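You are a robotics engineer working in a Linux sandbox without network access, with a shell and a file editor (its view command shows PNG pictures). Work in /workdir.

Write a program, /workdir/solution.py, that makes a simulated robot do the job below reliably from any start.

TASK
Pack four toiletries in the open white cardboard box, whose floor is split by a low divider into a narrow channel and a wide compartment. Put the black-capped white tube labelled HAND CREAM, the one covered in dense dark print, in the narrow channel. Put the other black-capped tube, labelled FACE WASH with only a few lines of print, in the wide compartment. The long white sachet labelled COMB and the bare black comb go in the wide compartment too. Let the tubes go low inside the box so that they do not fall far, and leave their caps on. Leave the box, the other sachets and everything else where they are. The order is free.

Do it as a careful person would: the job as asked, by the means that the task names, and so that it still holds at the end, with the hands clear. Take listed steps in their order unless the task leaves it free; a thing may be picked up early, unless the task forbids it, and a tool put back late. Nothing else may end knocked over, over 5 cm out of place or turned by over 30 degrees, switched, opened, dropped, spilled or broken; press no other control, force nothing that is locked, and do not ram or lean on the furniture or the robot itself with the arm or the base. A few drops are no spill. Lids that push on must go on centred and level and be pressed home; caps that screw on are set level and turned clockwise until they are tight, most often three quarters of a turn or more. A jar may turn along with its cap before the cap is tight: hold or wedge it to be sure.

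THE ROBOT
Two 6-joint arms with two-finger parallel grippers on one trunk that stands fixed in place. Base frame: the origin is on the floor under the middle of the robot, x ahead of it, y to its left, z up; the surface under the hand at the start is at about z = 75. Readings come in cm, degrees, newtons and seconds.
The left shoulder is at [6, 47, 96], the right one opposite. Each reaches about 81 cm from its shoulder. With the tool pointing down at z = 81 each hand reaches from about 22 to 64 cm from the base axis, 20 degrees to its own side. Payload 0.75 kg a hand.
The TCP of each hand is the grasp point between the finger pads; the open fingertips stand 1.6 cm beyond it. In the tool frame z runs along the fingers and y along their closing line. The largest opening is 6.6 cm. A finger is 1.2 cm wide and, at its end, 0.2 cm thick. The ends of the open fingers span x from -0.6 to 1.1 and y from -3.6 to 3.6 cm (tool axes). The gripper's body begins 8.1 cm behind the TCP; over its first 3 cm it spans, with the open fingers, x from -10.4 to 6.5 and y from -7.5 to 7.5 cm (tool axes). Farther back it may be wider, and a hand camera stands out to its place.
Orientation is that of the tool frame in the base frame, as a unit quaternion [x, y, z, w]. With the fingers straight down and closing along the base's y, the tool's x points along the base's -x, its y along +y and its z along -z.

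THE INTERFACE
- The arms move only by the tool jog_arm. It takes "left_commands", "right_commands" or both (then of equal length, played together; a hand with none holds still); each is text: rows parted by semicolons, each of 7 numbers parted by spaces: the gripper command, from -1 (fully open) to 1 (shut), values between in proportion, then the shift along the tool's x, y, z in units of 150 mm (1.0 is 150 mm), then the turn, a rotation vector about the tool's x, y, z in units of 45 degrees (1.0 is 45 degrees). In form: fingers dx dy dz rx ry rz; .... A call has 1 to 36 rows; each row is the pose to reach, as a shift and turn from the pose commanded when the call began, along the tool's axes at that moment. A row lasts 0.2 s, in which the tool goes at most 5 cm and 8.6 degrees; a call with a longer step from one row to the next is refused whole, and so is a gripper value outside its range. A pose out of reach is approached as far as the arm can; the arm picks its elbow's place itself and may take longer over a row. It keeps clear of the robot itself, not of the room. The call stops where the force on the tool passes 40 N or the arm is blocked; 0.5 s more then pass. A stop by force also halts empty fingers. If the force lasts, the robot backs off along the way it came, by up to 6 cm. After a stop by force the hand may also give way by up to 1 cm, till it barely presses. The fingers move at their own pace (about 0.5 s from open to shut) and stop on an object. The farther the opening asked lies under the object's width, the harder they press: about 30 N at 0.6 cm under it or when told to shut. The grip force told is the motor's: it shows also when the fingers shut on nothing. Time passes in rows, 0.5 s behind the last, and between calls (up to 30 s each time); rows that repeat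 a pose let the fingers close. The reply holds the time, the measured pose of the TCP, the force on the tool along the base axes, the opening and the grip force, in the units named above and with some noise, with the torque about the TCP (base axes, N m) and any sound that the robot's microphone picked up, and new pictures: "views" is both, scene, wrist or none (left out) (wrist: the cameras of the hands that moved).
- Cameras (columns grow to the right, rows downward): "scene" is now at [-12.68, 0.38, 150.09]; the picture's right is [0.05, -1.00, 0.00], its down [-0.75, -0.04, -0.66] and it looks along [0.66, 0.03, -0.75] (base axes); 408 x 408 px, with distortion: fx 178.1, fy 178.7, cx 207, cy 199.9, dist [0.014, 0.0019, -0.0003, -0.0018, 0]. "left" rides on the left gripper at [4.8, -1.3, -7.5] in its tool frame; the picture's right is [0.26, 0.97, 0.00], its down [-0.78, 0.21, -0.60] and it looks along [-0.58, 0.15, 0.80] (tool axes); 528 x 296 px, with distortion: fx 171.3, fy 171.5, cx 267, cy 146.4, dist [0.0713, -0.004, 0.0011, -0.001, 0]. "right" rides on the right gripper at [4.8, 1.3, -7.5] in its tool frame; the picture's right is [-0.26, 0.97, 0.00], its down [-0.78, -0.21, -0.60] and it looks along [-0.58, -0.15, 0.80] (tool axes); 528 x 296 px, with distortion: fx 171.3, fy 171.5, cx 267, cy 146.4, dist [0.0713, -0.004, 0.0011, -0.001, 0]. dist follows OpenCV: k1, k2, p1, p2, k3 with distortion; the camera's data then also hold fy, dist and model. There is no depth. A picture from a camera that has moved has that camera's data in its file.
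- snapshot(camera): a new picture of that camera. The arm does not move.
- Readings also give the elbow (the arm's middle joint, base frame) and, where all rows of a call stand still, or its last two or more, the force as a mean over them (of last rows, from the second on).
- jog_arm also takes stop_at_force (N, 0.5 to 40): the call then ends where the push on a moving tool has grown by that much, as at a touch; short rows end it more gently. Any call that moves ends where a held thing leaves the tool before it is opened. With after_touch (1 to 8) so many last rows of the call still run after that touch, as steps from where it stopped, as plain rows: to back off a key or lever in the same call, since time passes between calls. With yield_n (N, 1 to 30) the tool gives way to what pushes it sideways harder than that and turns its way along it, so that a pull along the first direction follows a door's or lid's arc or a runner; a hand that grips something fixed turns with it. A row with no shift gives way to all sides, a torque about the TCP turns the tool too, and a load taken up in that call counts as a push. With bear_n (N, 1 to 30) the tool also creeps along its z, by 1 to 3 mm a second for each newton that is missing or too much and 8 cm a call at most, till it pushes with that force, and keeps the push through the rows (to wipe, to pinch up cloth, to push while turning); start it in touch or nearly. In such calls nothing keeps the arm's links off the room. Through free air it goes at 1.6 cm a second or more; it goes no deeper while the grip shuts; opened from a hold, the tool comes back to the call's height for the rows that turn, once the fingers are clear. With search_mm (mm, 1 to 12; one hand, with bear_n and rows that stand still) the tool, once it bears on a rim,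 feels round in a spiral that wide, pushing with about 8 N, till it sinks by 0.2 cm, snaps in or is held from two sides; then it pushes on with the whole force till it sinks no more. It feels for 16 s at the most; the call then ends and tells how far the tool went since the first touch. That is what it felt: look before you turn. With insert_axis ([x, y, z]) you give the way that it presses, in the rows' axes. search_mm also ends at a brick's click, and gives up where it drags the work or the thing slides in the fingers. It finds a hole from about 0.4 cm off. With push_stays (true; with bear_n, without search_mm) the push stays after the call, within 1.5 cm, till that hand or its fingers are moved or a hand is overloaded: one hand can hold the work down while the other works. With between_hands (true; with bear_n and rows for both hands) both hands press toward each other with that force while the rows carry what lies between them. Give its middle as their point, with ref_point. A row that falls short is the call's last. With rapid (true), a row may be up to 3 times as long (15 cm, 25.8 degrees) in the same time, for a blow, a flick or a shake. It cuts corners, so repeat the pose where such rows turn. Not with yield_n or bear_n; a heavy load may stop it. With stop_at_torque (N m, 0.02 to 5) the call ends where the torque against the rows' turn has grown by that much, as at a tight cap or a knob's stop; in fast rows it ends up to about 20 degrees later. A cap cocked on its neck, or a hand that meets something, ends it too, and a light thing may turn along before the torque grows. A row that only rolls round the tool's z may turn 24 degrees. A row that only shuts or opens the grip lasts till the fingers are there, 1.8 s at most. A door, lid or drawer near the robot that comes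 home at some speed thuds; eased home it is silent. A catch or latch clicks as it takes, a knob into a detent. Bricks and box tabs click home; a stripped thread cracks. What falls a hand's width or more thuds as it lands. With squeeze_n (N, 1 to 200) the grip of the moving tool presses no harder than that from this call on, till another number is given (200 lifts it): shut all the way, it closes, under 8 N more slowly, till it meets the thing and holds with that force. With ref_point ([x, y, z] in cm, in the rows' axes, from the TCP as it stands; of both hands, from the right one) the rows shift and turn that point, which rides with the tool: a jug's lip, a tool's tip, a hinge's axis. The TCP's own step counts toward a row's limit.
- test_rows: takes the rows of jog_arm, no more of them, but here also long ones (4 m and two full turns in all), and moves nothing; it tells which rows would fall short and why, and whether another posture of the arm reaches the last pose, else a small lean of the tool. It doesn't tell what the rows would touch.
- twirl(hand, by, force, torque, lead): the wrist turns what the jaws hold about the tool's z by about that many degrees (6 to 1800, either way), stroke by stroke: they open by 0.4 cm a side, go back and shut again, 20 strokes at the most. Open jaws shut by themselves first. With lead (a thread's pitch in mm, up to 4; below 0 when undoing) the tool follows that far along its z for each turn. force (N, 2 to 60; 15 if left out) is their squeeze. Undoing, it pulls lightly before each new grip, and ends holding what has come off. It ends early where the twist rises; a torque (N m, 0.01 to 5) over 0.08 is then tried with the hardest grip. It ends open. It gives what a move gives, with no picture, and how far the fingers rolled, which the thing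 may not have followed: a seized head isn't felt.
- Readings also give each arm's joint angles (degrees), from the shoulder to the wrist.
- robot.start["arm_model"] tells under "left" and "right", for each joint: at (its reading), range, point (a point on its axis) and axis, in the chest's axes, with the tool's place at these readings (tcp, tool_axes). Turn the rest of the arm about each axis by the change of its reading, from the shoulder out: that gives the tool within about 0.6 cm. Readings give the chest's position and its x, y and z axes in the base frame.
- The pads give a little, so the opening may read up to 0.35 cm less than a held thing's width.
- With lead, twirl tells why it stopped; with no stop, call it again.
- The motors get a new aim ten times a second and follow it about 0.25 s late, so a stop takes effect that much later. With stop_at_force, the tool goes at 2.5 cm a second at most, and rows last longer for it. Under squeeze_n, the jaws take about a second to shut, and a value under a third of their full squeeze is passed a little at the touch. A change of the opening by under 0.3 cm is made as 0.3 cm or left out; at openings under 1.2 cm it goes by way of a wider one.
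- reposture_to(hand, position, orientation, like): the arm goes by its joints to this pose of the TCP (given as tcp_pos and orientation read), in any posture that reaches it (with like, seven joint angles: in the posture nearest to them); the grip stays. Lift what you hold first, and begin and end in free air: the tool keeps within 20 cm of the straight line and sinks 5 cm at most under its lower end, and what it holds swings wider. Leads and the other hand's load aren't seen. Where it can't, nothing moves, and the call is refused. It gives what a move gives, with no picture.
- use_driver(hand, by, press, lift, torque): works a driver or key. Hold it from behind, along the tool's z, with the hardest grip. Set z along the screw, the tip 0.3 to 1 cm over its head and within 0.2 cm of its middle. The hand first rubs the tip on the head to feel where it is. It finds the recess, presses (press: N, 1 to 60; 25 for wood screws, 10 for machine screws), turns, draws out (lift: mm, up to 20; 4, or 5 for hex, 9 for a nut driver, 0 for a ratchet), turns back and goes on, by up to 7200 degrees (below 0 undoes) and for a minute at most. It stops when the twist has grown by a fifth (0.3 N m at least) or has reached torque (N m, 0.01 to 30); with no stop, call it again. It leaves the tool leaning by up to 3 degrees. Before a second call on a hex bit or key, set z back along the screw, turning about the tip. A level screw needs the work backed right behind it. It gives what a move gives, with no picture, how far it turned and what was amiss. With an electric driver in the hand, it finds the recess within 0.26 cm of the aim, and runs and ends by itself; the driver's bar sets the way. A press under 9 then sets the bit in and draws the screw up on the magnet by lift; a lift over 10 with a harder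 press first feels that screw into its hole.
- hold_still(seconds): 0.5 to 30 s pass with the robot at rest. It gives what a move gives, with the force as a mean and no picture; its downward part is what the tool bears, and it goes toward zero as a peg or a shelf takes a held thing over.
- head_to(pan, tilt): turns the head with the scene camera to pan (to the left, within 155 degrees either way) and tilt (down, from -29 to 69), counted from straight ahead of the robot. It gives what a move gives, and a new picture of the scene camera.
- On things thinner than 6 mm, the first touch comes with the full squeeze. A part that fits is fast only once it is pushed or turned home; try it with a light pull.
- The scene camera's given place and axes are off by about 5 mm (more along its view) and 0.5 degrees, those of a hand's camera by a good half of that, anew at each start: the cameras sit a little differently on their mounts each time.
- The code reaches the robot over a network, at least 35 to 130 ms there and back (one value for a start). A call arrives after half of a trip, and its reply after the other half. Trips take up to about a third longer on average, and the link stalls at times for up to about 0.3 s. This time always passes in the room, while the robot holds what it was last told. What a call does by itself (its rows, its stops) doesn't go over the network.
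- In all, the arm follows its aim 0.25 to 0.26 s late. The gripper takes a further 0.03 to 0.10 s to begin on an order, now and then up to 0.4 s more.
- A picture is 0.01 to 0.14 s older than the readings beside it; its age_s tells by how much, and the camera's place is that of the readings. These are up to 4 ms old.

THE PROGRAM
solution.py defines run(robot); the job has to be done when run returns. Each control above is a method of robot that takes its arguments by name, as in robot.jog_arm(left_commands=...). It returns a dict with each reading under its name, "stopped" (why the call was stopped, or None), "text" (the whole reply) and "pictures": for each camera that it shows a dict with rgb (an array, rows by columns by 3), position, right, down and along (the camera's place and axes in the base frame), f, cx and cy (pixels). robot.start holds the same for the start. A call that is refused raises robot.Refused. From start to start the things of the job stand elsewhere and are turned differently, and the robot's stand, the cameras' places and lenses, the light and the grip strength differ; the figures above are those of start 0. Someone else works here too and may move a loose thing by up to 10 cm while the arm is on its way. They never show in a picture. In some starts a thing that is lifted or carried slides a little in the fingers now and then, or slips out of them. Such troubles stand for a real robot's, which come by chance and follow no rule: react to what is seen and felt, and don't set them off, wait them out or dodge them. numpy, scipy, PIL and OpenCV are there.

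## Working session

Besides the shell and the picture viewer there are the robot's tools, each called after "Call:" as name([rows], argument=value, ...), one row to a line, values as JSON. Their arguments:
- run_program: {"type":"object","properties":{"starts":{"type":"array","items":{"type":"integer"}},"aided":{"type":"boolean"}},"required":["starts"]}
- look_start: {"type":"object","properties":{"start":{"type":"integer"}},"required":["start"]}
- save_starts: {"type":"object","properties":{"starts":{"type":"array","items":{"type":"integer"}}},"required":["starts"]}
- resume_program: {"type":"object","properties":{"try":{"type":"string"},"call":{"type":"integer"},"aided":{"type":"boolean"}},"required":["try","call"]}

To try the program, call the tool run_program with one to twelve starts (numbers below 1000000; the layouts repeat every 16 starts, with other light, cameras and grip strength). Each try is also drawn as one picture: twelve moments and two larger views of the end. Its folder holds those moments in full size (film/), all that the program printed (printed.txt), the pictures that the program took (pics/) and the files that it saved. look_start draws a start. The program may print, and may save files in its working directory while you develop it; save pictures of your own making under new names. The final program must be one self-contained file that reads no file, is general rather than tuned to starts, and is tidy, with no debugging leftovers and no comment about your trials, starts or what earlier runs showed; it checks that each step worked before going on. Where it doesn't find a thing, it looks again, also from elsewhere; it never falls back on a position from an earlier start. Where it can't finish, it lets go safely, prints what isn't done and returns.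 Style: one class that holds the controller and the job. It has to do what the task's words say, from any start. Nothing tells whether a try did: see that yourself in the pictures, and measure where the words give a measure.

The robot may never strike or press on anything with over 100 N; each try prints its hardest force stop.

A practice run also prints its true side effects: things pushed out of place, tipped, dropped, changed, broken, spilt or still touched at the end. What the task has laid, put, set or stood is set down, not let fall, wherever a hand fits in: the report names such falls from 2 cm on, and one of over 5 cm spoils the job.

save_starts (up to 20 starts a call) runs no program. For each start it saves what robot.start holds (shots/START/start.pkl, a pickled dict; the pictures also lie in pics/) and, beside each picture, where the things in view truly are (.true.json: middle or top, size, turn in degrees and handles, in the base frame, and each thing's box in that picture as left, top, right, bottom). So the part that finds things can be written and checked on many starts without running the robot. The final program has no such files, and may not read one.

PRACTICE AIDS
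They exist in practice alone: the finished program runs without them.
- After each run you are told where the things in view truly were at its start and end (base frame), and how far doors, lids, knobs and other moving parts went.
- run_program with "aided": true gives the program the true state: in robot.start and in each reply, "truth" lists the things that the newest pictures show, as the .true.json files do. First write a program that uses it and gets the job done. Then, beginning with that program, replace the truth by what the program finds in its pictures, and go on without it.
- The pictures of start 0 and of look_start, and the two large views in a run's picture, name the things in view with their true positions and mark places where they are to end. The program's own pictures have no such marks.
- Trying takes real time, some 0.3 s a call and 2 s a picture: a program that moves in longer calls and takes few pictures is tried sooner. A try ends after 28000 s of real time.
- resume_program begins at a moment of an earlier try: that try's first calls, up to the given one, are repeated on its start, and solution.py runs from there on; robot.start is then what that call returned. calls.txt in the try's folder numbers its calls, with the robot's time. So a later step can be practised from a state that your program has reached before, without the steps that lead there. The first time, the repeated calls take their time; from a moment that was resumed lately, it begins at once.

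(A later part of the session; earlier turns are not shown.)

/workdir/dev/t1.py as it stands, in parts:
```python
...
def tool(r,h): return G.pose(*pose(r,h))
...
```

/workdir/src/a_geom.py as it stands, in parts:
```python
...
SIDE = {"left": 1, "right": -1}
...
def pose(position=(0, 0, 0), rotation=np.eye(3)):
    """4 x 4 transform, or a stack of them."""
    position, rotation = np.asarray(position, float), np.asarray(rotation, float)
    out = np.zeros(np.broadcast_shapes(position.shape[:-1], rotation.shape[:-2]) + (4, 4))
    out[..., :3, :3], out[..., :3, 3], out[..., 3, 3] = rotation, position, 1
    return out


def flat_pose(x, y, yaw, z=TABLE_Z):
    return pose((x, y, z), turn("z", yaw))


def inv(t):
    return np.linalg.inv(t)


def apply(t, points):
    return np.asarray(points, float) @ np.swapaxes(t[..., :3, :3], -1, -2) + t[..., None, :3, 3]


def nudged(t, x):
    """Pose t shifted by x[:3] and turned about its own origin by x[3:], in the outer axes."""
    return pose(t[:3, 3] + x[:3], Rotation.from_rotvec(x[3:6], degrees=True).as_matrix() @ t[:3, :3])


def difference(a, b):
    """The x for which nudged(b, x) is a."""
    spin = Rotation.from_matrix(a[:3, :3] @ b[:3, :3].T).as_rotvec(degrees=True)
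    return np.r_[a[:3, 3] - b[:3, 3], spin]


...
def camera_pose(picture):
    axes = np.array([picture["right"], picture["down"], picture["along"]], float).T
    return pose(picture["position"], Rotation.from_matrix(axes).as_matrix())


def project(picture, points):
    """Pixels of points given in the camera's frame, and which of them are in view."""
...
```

View /workdir/pics/t0.png

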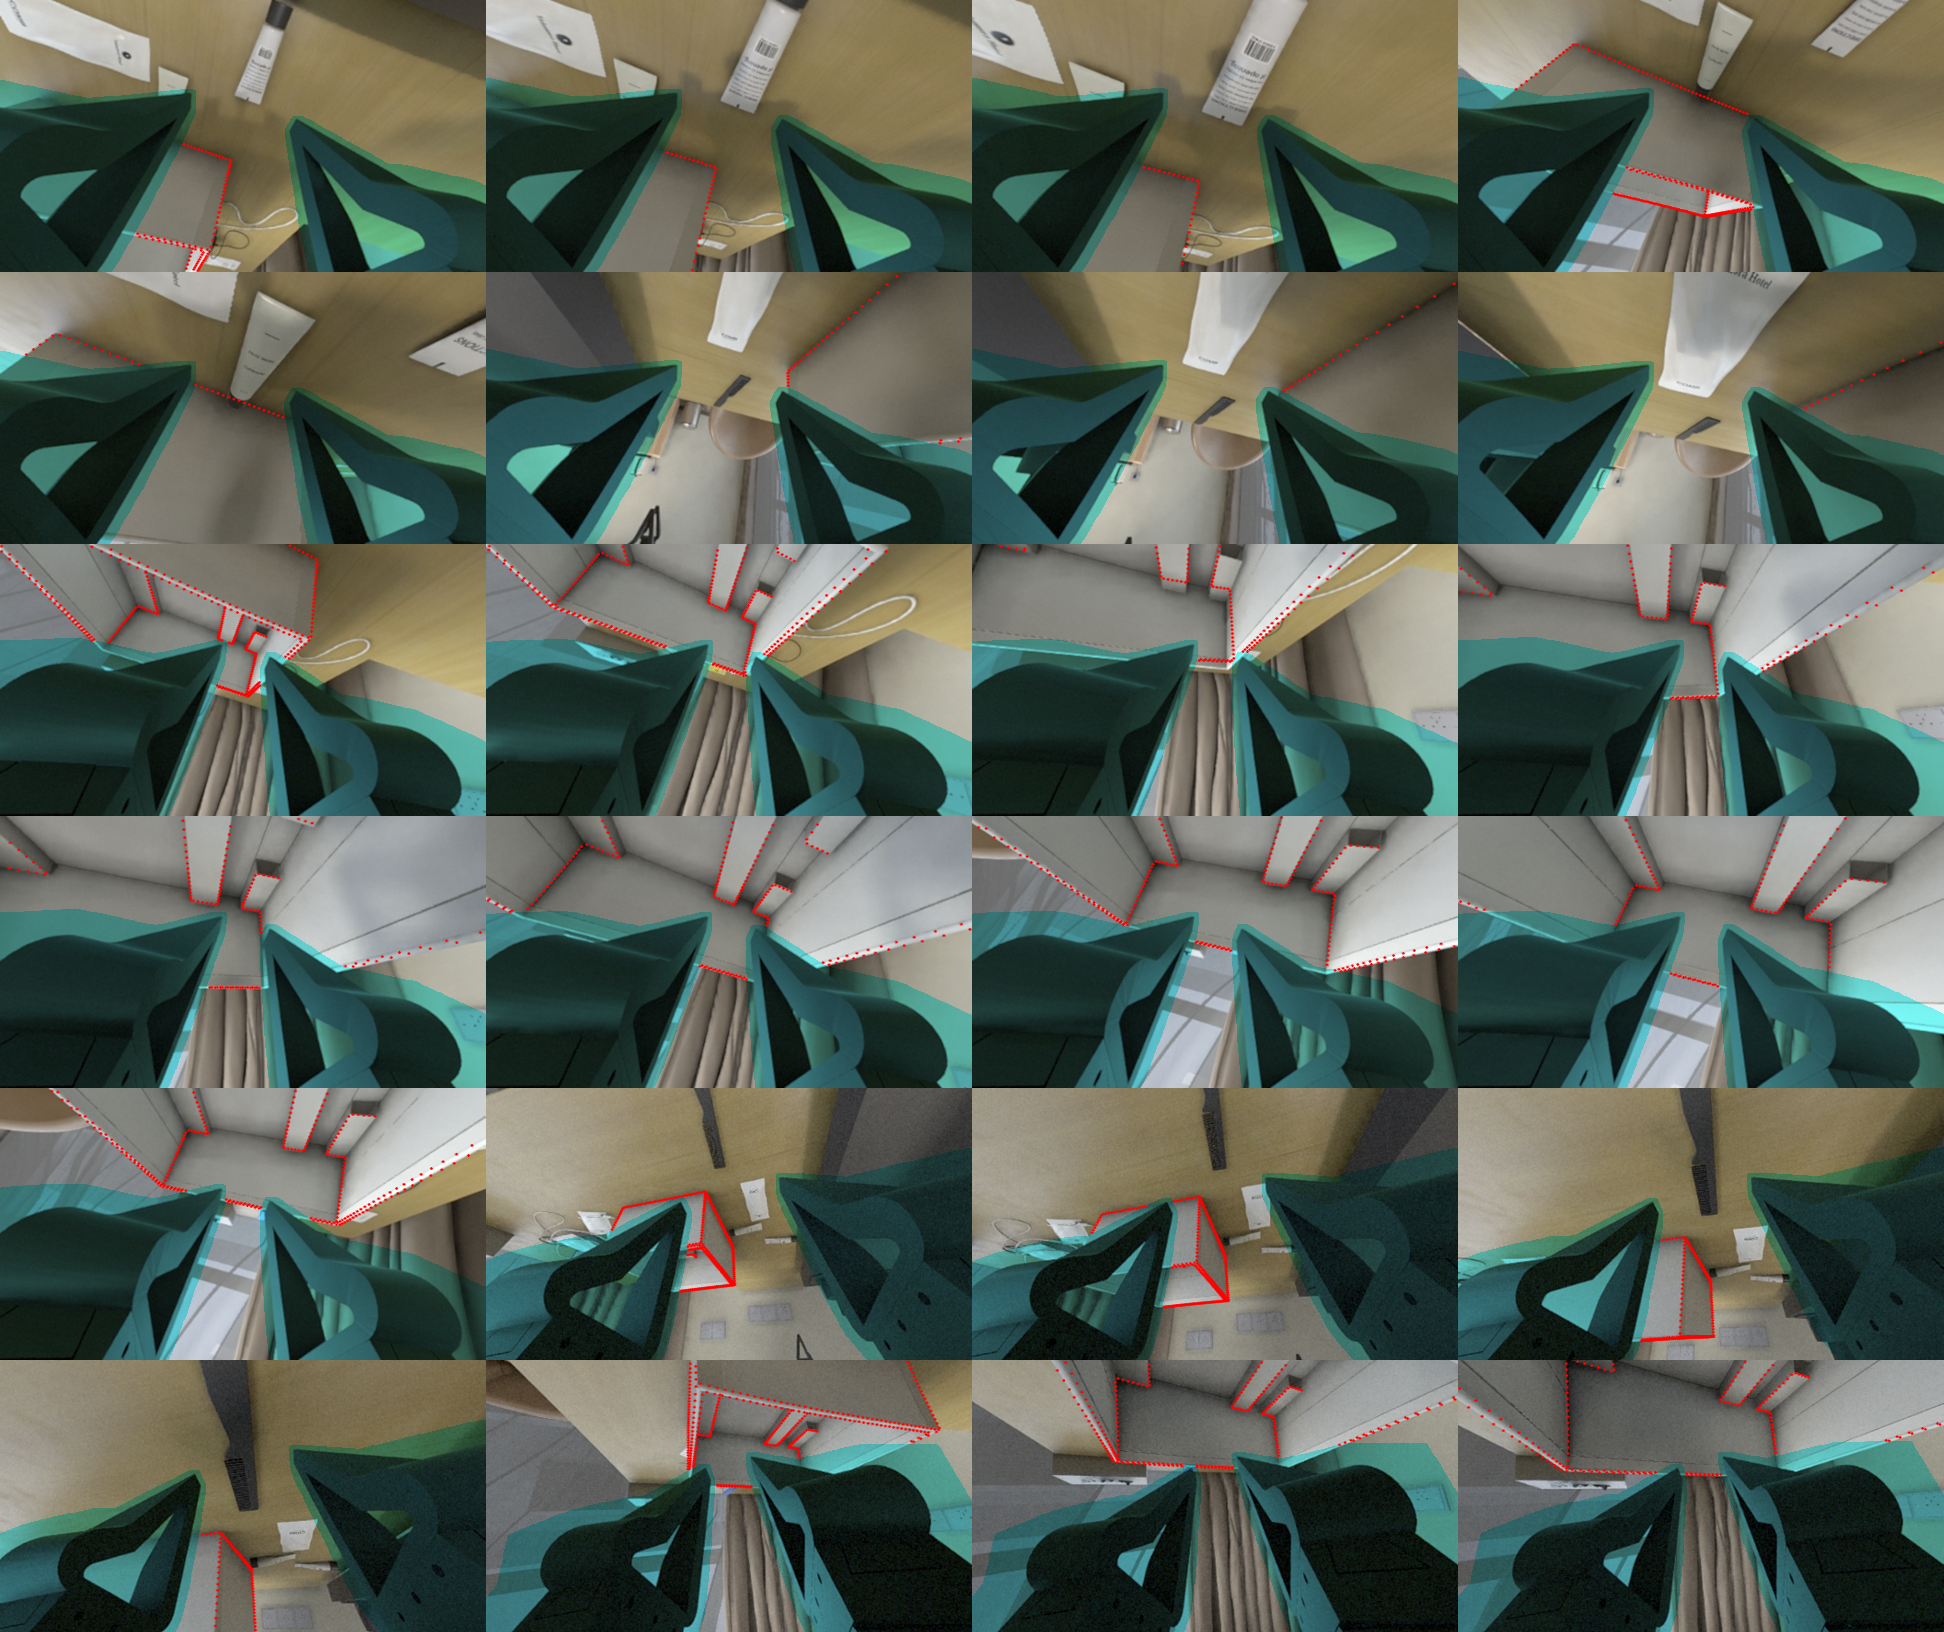

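```bash
cd /workdir; python3 dev/t1.py 0 4 7 9 > /tmp/t1.txt; cat > dev/t2.py <<'EOF'
import sys,pickle; sys.path.insert(0,'dev'); sys.path.insert(0,'src')
import numpy as np, a_geom as G
from scipy.optimize import least_squares
np.set_printoptions(precision=2,suppress=True,linewidth=200)
D=pickle.load(open('dev/t1.pkl','rb'))
def fk(h,q):
    s=G.SIDE[h]; t=G.turn
    R1=t('z',-s*q[0]); R2=R1@t('y',q[1]); R3=R2@t('y',q[2]-90)
    p=np.array([6,47*s,96])+R2@[5.955,0,30]+R3@[30,0,0]
    R=R3@t('XYX',[-s*q[3],q[4],-s*q[5]])@np.array([[0,0,1],[0,1,0],[-1,0,0.]])
    return G.pose(p+19.98*R[:,2],R)
for (s,h),L in D.items():
  for mode in ('joint','joint+toolshift','joint+tool6'):
    def pred(v,q):
        q=np.array(q)[[0,1,3,4,5,6]]
        return G.difference(fk(h,q+v[:6])@G.nudged(np.eye(4),v[6:12]),fk(h,q))
    sig=np.r_[[3]*6,[1.5 if mode!='joint' else 1e-3]*3,[3 if mode=='joint+tool6' else 1e-3]*3]
    def res(v):
        out=[]
        for x,I,sup,T,q in L:
            I0=I-np.diag(np.array([.8]*3+[3.5]*3)**-2.)
            w,V=np.linalg.eigh(I0); w=np.maximum(w,0)
            x0=x; e=pred(v,q)
            # undo the prior
            b=V.T@(I@x-I0@e)
            out.append(np.where(w>0.02,b/np.sqrt(np.maximum(w,1e-9)),0))
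        return np.r_[np.concatenate(out),v/sig]
    r=least_squares(res,np.zeros(12),loss='cauchy',f_scale=2)
    print(s,h,mode,r.x,'cost',round(r.cost,1))
    if mode=='joint+toolshift' and s in (0,4):
        for x,I,sup,T,q in L:
            sd=np.sqrt(np.diag(np.linalg.inv(I)))
            if sd[3:].max()<0.8: print('     ',x,x-pred(r.x,q),round(sup,2))
EOF
python3 dev/t2.py
```

```text
0 left joint [-0.79 -1.59  1.81  4.53 -3.02  0.68  0.   -0.   -0.    0.   -0.   -0.  ] cost 117.7
0 left joint+toolshift [-0.83 -1.51  1.25  4.21 -3.14  0.7   0.63  0.18  0.06  0.    0.   -0.  ] cost 95.9
      [-1.12 -0.06  0.14 -5.34  2.99  1.53] [-0.05  0.27  0.19 -0.28  0.56 -0.69] 0.66
      [-0.88 -0.36  0.11 -5.69  1.3   1.19] [ 0.07  0.05  0.2  -0.14 -0.14 -0.05] 0.83
      [-0.59 -0.32  0.18 -5.57  1.01  0.77] [ 0.17  0.08  0.14  0.13  0.11 -0.16] 0.82
      [-0.41 -0.03 -0.47 -6.03  1.4  -0.19] [ 0.2   0.26 -0.22 -0.5   0.27 -0.61] 0.79
      [-0.53 -0.1  -0.21 -5.84  1.37  0.26] [ 0.11  0.2  -0.05 -0.24  0.27 -0.56] 0.7
      [-0.66 -0.11  0.11 -5.94  0.81  0.92] [-0.01  0.28 -0.03 -0.25 -0.15 -0.26] 0.82
      [-0.28  0.04  0.53 -6.    1.39  1.03] [ 0.11  0.14  0.02 -0.24  0.42 -0.32] 0.95
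      [-0.31 -0.08  0.76 -5.66  1.8   1.43] [-0.    0.03  0.16  0.08  0.86 -0.2 ] 0.88
      [-0.28 -0.17  0.59 -5.86  1.26  1.19] [ 0.21 -0.07  0.15 -0.11  0.28 -0.09] 0.92
0 left joint+tool6 [-1.09 -1.56  1.42  4.37 -2.58  0.19  0.47 -0.13  0.    0.77 -0.48 -0.19] cost 82.7
0 right joint [ 1.44  0.36 -0.34 -3.7   0.   -3.69 -0.    0.    0.   -0.    0.   -0.  ] cost 31.4
0 right joint+toolshift [ 0.76  0.51  0.18 -3.5  -0.71 -4.22 -0.4   0.47 -0.28 -0.    0.   -0.  ] cost 21.5
      [-0.   -0.17 -0.19 -3.39 -2.17  5.46] [ 0.15  0.09  0.11 -0.1   0.65 -0.02] 0.73
      [-0.24 -0.01 -0.07 -3.43 -2.3   6.11] [ 0.1   0.17  0.25 -0.35  0.48  0.03] 0.7
      [-0.71 -0.23 -0.06 -2.9  -2.22  6.92] [-0.03 -0.15  0.2  -0.21  0.21 -0.07] 0.59
      [-0.01  0.91  0.38 -4.62 -3.44  5.46] [-0.16  0.11  0.06 -0.3   0.02  0.03] 0.77
      [ 0.26  0.67  0.12 -4.35 -3.38  5.31] [ 0.47 -0.24 -0.13  0.5   0.36  0.31] 0.84
      [ 0.14  0.76  0.23 -4.78 -3.09  4.87] [ 0.38 -0.11  0.04  0.23  0.63  0.14] 0.81
0 right joint+tool6 [ 0.64  0.35  0.09 -3.28 -0.67 -2.26 -0.24  0.56 -0.17 -0.11  0.31 -2.26] cost 18.7
4 left joint [-0.71 -1.08  1.42  2.42 -2.12  0.85  0.    0.    0.    0.   -0.   -0.  ] cost 80.5
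4 left joint+toolshift [-0.66 -1.11  1.29  2.34 -2.05  0.91  0.14  0.06  0.09  0.   -0.   -0.  ] cost 78.9
      [-0.53  0.16  0.06 -2.88  1.94  1.98] [-0.09  0.08  0.22  0.19  0.66  0.08] 0.61
      [-0.32 -0.05 -0.01 -3.4   0.46  1.03] [ 0.05 -0.03  0.14 -0.01 -0.17 -0.29] 0.81
      [-0.29 -0.08  0.1  -3.25  0.38  1.27] [-0.01 -0.08  0.12  0.24  0.06  0.13] 0.85
      [-0.09  0.21 -0.27 -3.67  0.37  0.48] [ 0.15  0.14 -0.07 -0.26 -0.1  -0.38] 0.92
      [ 0.01  0.31 -0.01 -3.49  0.97  0.71] [ 0.27  0.24  0.12 -0.04  0.46 -0.37] 0.7
      [-0.17  0.2  -0.14 -3.27  0.18  1.3 ] [ 0.06  0.17 -0.19  0.22 -0.22 -0.01] 0.91
      [ 0.1   0.33  0.22 -3.61  1.12  1.78] [ 0.19  0.18 -0.07 -0.08  0.64  0.33] 0.95
      [ 0.15 -0.03  0.22 -3.43  0.69  1.65] [ 0.29 -0.16 -0.01  0.09  0.23  0.27] 0.9
4 left joint+tool6 [-0.68 -0.22  0.32  2.7  -1.29  0.32  0.04  0.19 -0.29  0.46 -0.56 -0.32] cost 74.5
4 right joint [ 0.35  0.68 -0.77 -1.91  1.56  0.95 -0.    0.    0.    0.   -0.    0.  ] cost 32.6
4 right joint+toolshift [ 0.49  0.15 -1.4  -1.12  2.93 -0.07 -0.1   0.08  0.72 -0.    0.   -0.  ] cost 11.7
      [ 0.32 -0.16 -0.04 -2.02 -0.78 -0.55] [-0.02 -0.1  -0.05 -0.09 -0.41 -0.04] 0.77
      [ 0.43 -0.03 -0.17 -1.69 -0.22 -0.68] [ 0.07 -0.08 -0.18  0.19  0.08  0.04] 0.82
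      [ 0.27 -0.25 -0.14 -1.45 -0.2   0.09] [ 0.07 -0.27 -0.08  0.42 -0.2   0.76] 0.88
4 right joint+tool6 [ 0.58  0.06 -1.77 -1.13  3.54 -0.07 -0.    0.01  1.   -0.29  0.03 -0.07] cost 11.3
7 left joint [-0.98 -0.75  0.75  3.24 -0.99 -3.15  0.   -0.   -0.    0.   -0.    0.  ] cost 59.2
7 left joint+toolshift [-0.99 -0.69  0.73  3.19 -1.01 -3.11  0.01 -0.02 -0.07  0.   -0.    0.  ] cost 58.9
7 left joint+tool6 [-1.06 -0.42  0.46  3.29 -0.74 -1.64 -0.03  0.02 -0.18  0.4  -0.31  1.64] cost 50.9
7 right joint [ 1.23  0.76 -0.9  -4.06  0.23  0.07 -0.   -0.    0.    0.   -0.    0.  ] cost 25.5
7 right joint+toolshift [ 1.09  0.6  -1.12 -3.58  0.83 -0.44 -0.06  0.25  0.19  0.   -0.   -0.  ] cost 22.6
7 right joint+tool6 [ 0.98  0.77 -0.09 -3.72 -1.08 -0.03 -0.32  0.37 -0.46  1.47  0.1  -0.03] cost 15.5
9 left joint [-1.01 -0.23  0.18  2.06  0.75  1.6  -0.   -0.    0.    0.    0.   -0.  ] cost 63.8
9 left joint+toolshift [-0.88  0.13 -0.05  2.3   1.02  1.54 -0.42  0.1  -0.15  0.    0.   -0.  ] cost 48.9
9 left joint+tool6 [-0.89  0.1  -0.01  2.24  0.98  0.79 -0.41  0.09 -0.14  0.04  0.11 -0.79] cost 48.6
9 right joint [-0.51  0.17 -0.57  1.68  1.07  0.91  0.    0.   -0.   -0.    0.    0.  ] cost 16.9
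9 right joint+toolshift [-0.65  0.53 -0.57  1.72  0.9   0.83 -0.16  0.21 -0.42 -0.    0.    0.  ] cost 10.0
9 right joint+tool6 [-0.78  0.39 -0.76  1.94  1.11  0.31 -0.1   0.23 -0.23 -0.22  0.5   0.31] cost 6.3
```

```bash
cd /workdir; cat > dev/o1.py <<'EOF'
import sys,pickle; sys.path.insert(0,'dev'); sys.path.insert(0,'src')
import numpy as np, a_geom as G, cv2
from t1 import tool
def fk(h,q):
    s=G.SIDE[h]; t=G.turn
    R1=t('z',-s*q[0]); R2=R1@t('y',q[1]); R3=R2@t('y',q[2]-90)
    p=np.array([6,47*s,96])+R2@[5.955,0,30]+R3@[30,0,0]
    R=R3@t('XYX',[-s*q[3],q[4],-s*q[5]])@np.array([[0,0,1],[0,1,0],[-1,0,0.]])
    return G.pose(p+19.98*R[:,2],R)
dq={(4,'left'):[-0.71,-1.08,1.42,2.42,-2.12,0.85],(4,'right'):[.35,.68,-.77,-1.91,1.56,.95],(7,'left'):[-0.98,-0.75,0.75,3.24,-0.99,-3.15],(7,'right'):[1.23,.76,-.9,-4.06,.23,.07],
(9,'left'):[-1.01,-0.23,0.18,2.06,0.75,1.6],(9,'right'):[-.51,.17,-.57,1.68,1.07,.91]}
off={(4,'left'):[-.07,.13,0],(4,'right'):[-.1,-.05,.16],(7,'left'):[.23,.05,0],(7,'right'):[-.15,.35,-.17],(9,'left'):[0,0,-.1],(9,'right'):[-.2,-.35,.5]}
ims=[]
S=40
for s,h,i,name,z in [(9,'left',1,'hand cream tube',76.2),(9,'left',2,'hand cream tube',76.1),(9,'left',4,'face wash tube',76),(7,'left',4,'face wash tube',76),(9,'left',1,'comb sachet',75.5),(4,'right',0,'comb sachet',75.5),(4,'right',0,'comb',75.3),(4,'right',3,'comb',75.3),(9,'left',8,'comb sachet',75.5),(9,'right',4,'comb',75.3)]:
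    log=pickle.load(open(f'runs/005_start{s}/log.pkl','rb'))
    T={t['name']:t for t in log[2][-1]['truth']}[name]
    r=[e[-1] for e in log if h in e[-1].get('pictures',{})][i]
    p=r['pictures'][h]; q=np.array(r[h+'_joint angles'])[[0,1,3,4,5,6]]
    Tt=tool(r,h); M=G.pose(off[s,h])@G.inv(Tt)@G.camera_pose(p)
    C=G.nudged(Tt,G.difference(fk(h,q+dq[s,h]),fk(h,q)))@M
    O=G.flat_pose(*T['centre'][:2],T['yaw']+90,z)
    xx,yy=np.meshgrid(np.arange(-11,11,1/S),np.arange(4.5,-4.5,-1/S))
    uv,ok=G.project(p,G.apply(G.inv(C)@O,np.stack([xx,yy,0*xx],-1).reshape(-1,3)))
    uv=uv.reshape(xx.shape+(2,)).astype(np.float32)
    im=cv2.remap((255*(p['rgb'][:,:,::-1]/255.)**.7).astype(np.uint8),uv[...,0],uv[...,1],cv2.INTER_CUBIC)
    for x in range(-10,11,1):
        for y in range(-4,5,1): cv2.circle(im,(int((x+11)*S),int((4.5-y)*S)),3 if x%5==0 and y==0 else 1,(0,0,255),-1)
    ims.append(im)
cv2.imwrite('pics/m.png',np.vstack([np.hstack(ims[i:i+2]) for i in range(0,len(ims),2)]))
EOF
python3 dev/o1.py
```

```text
(no output)
```

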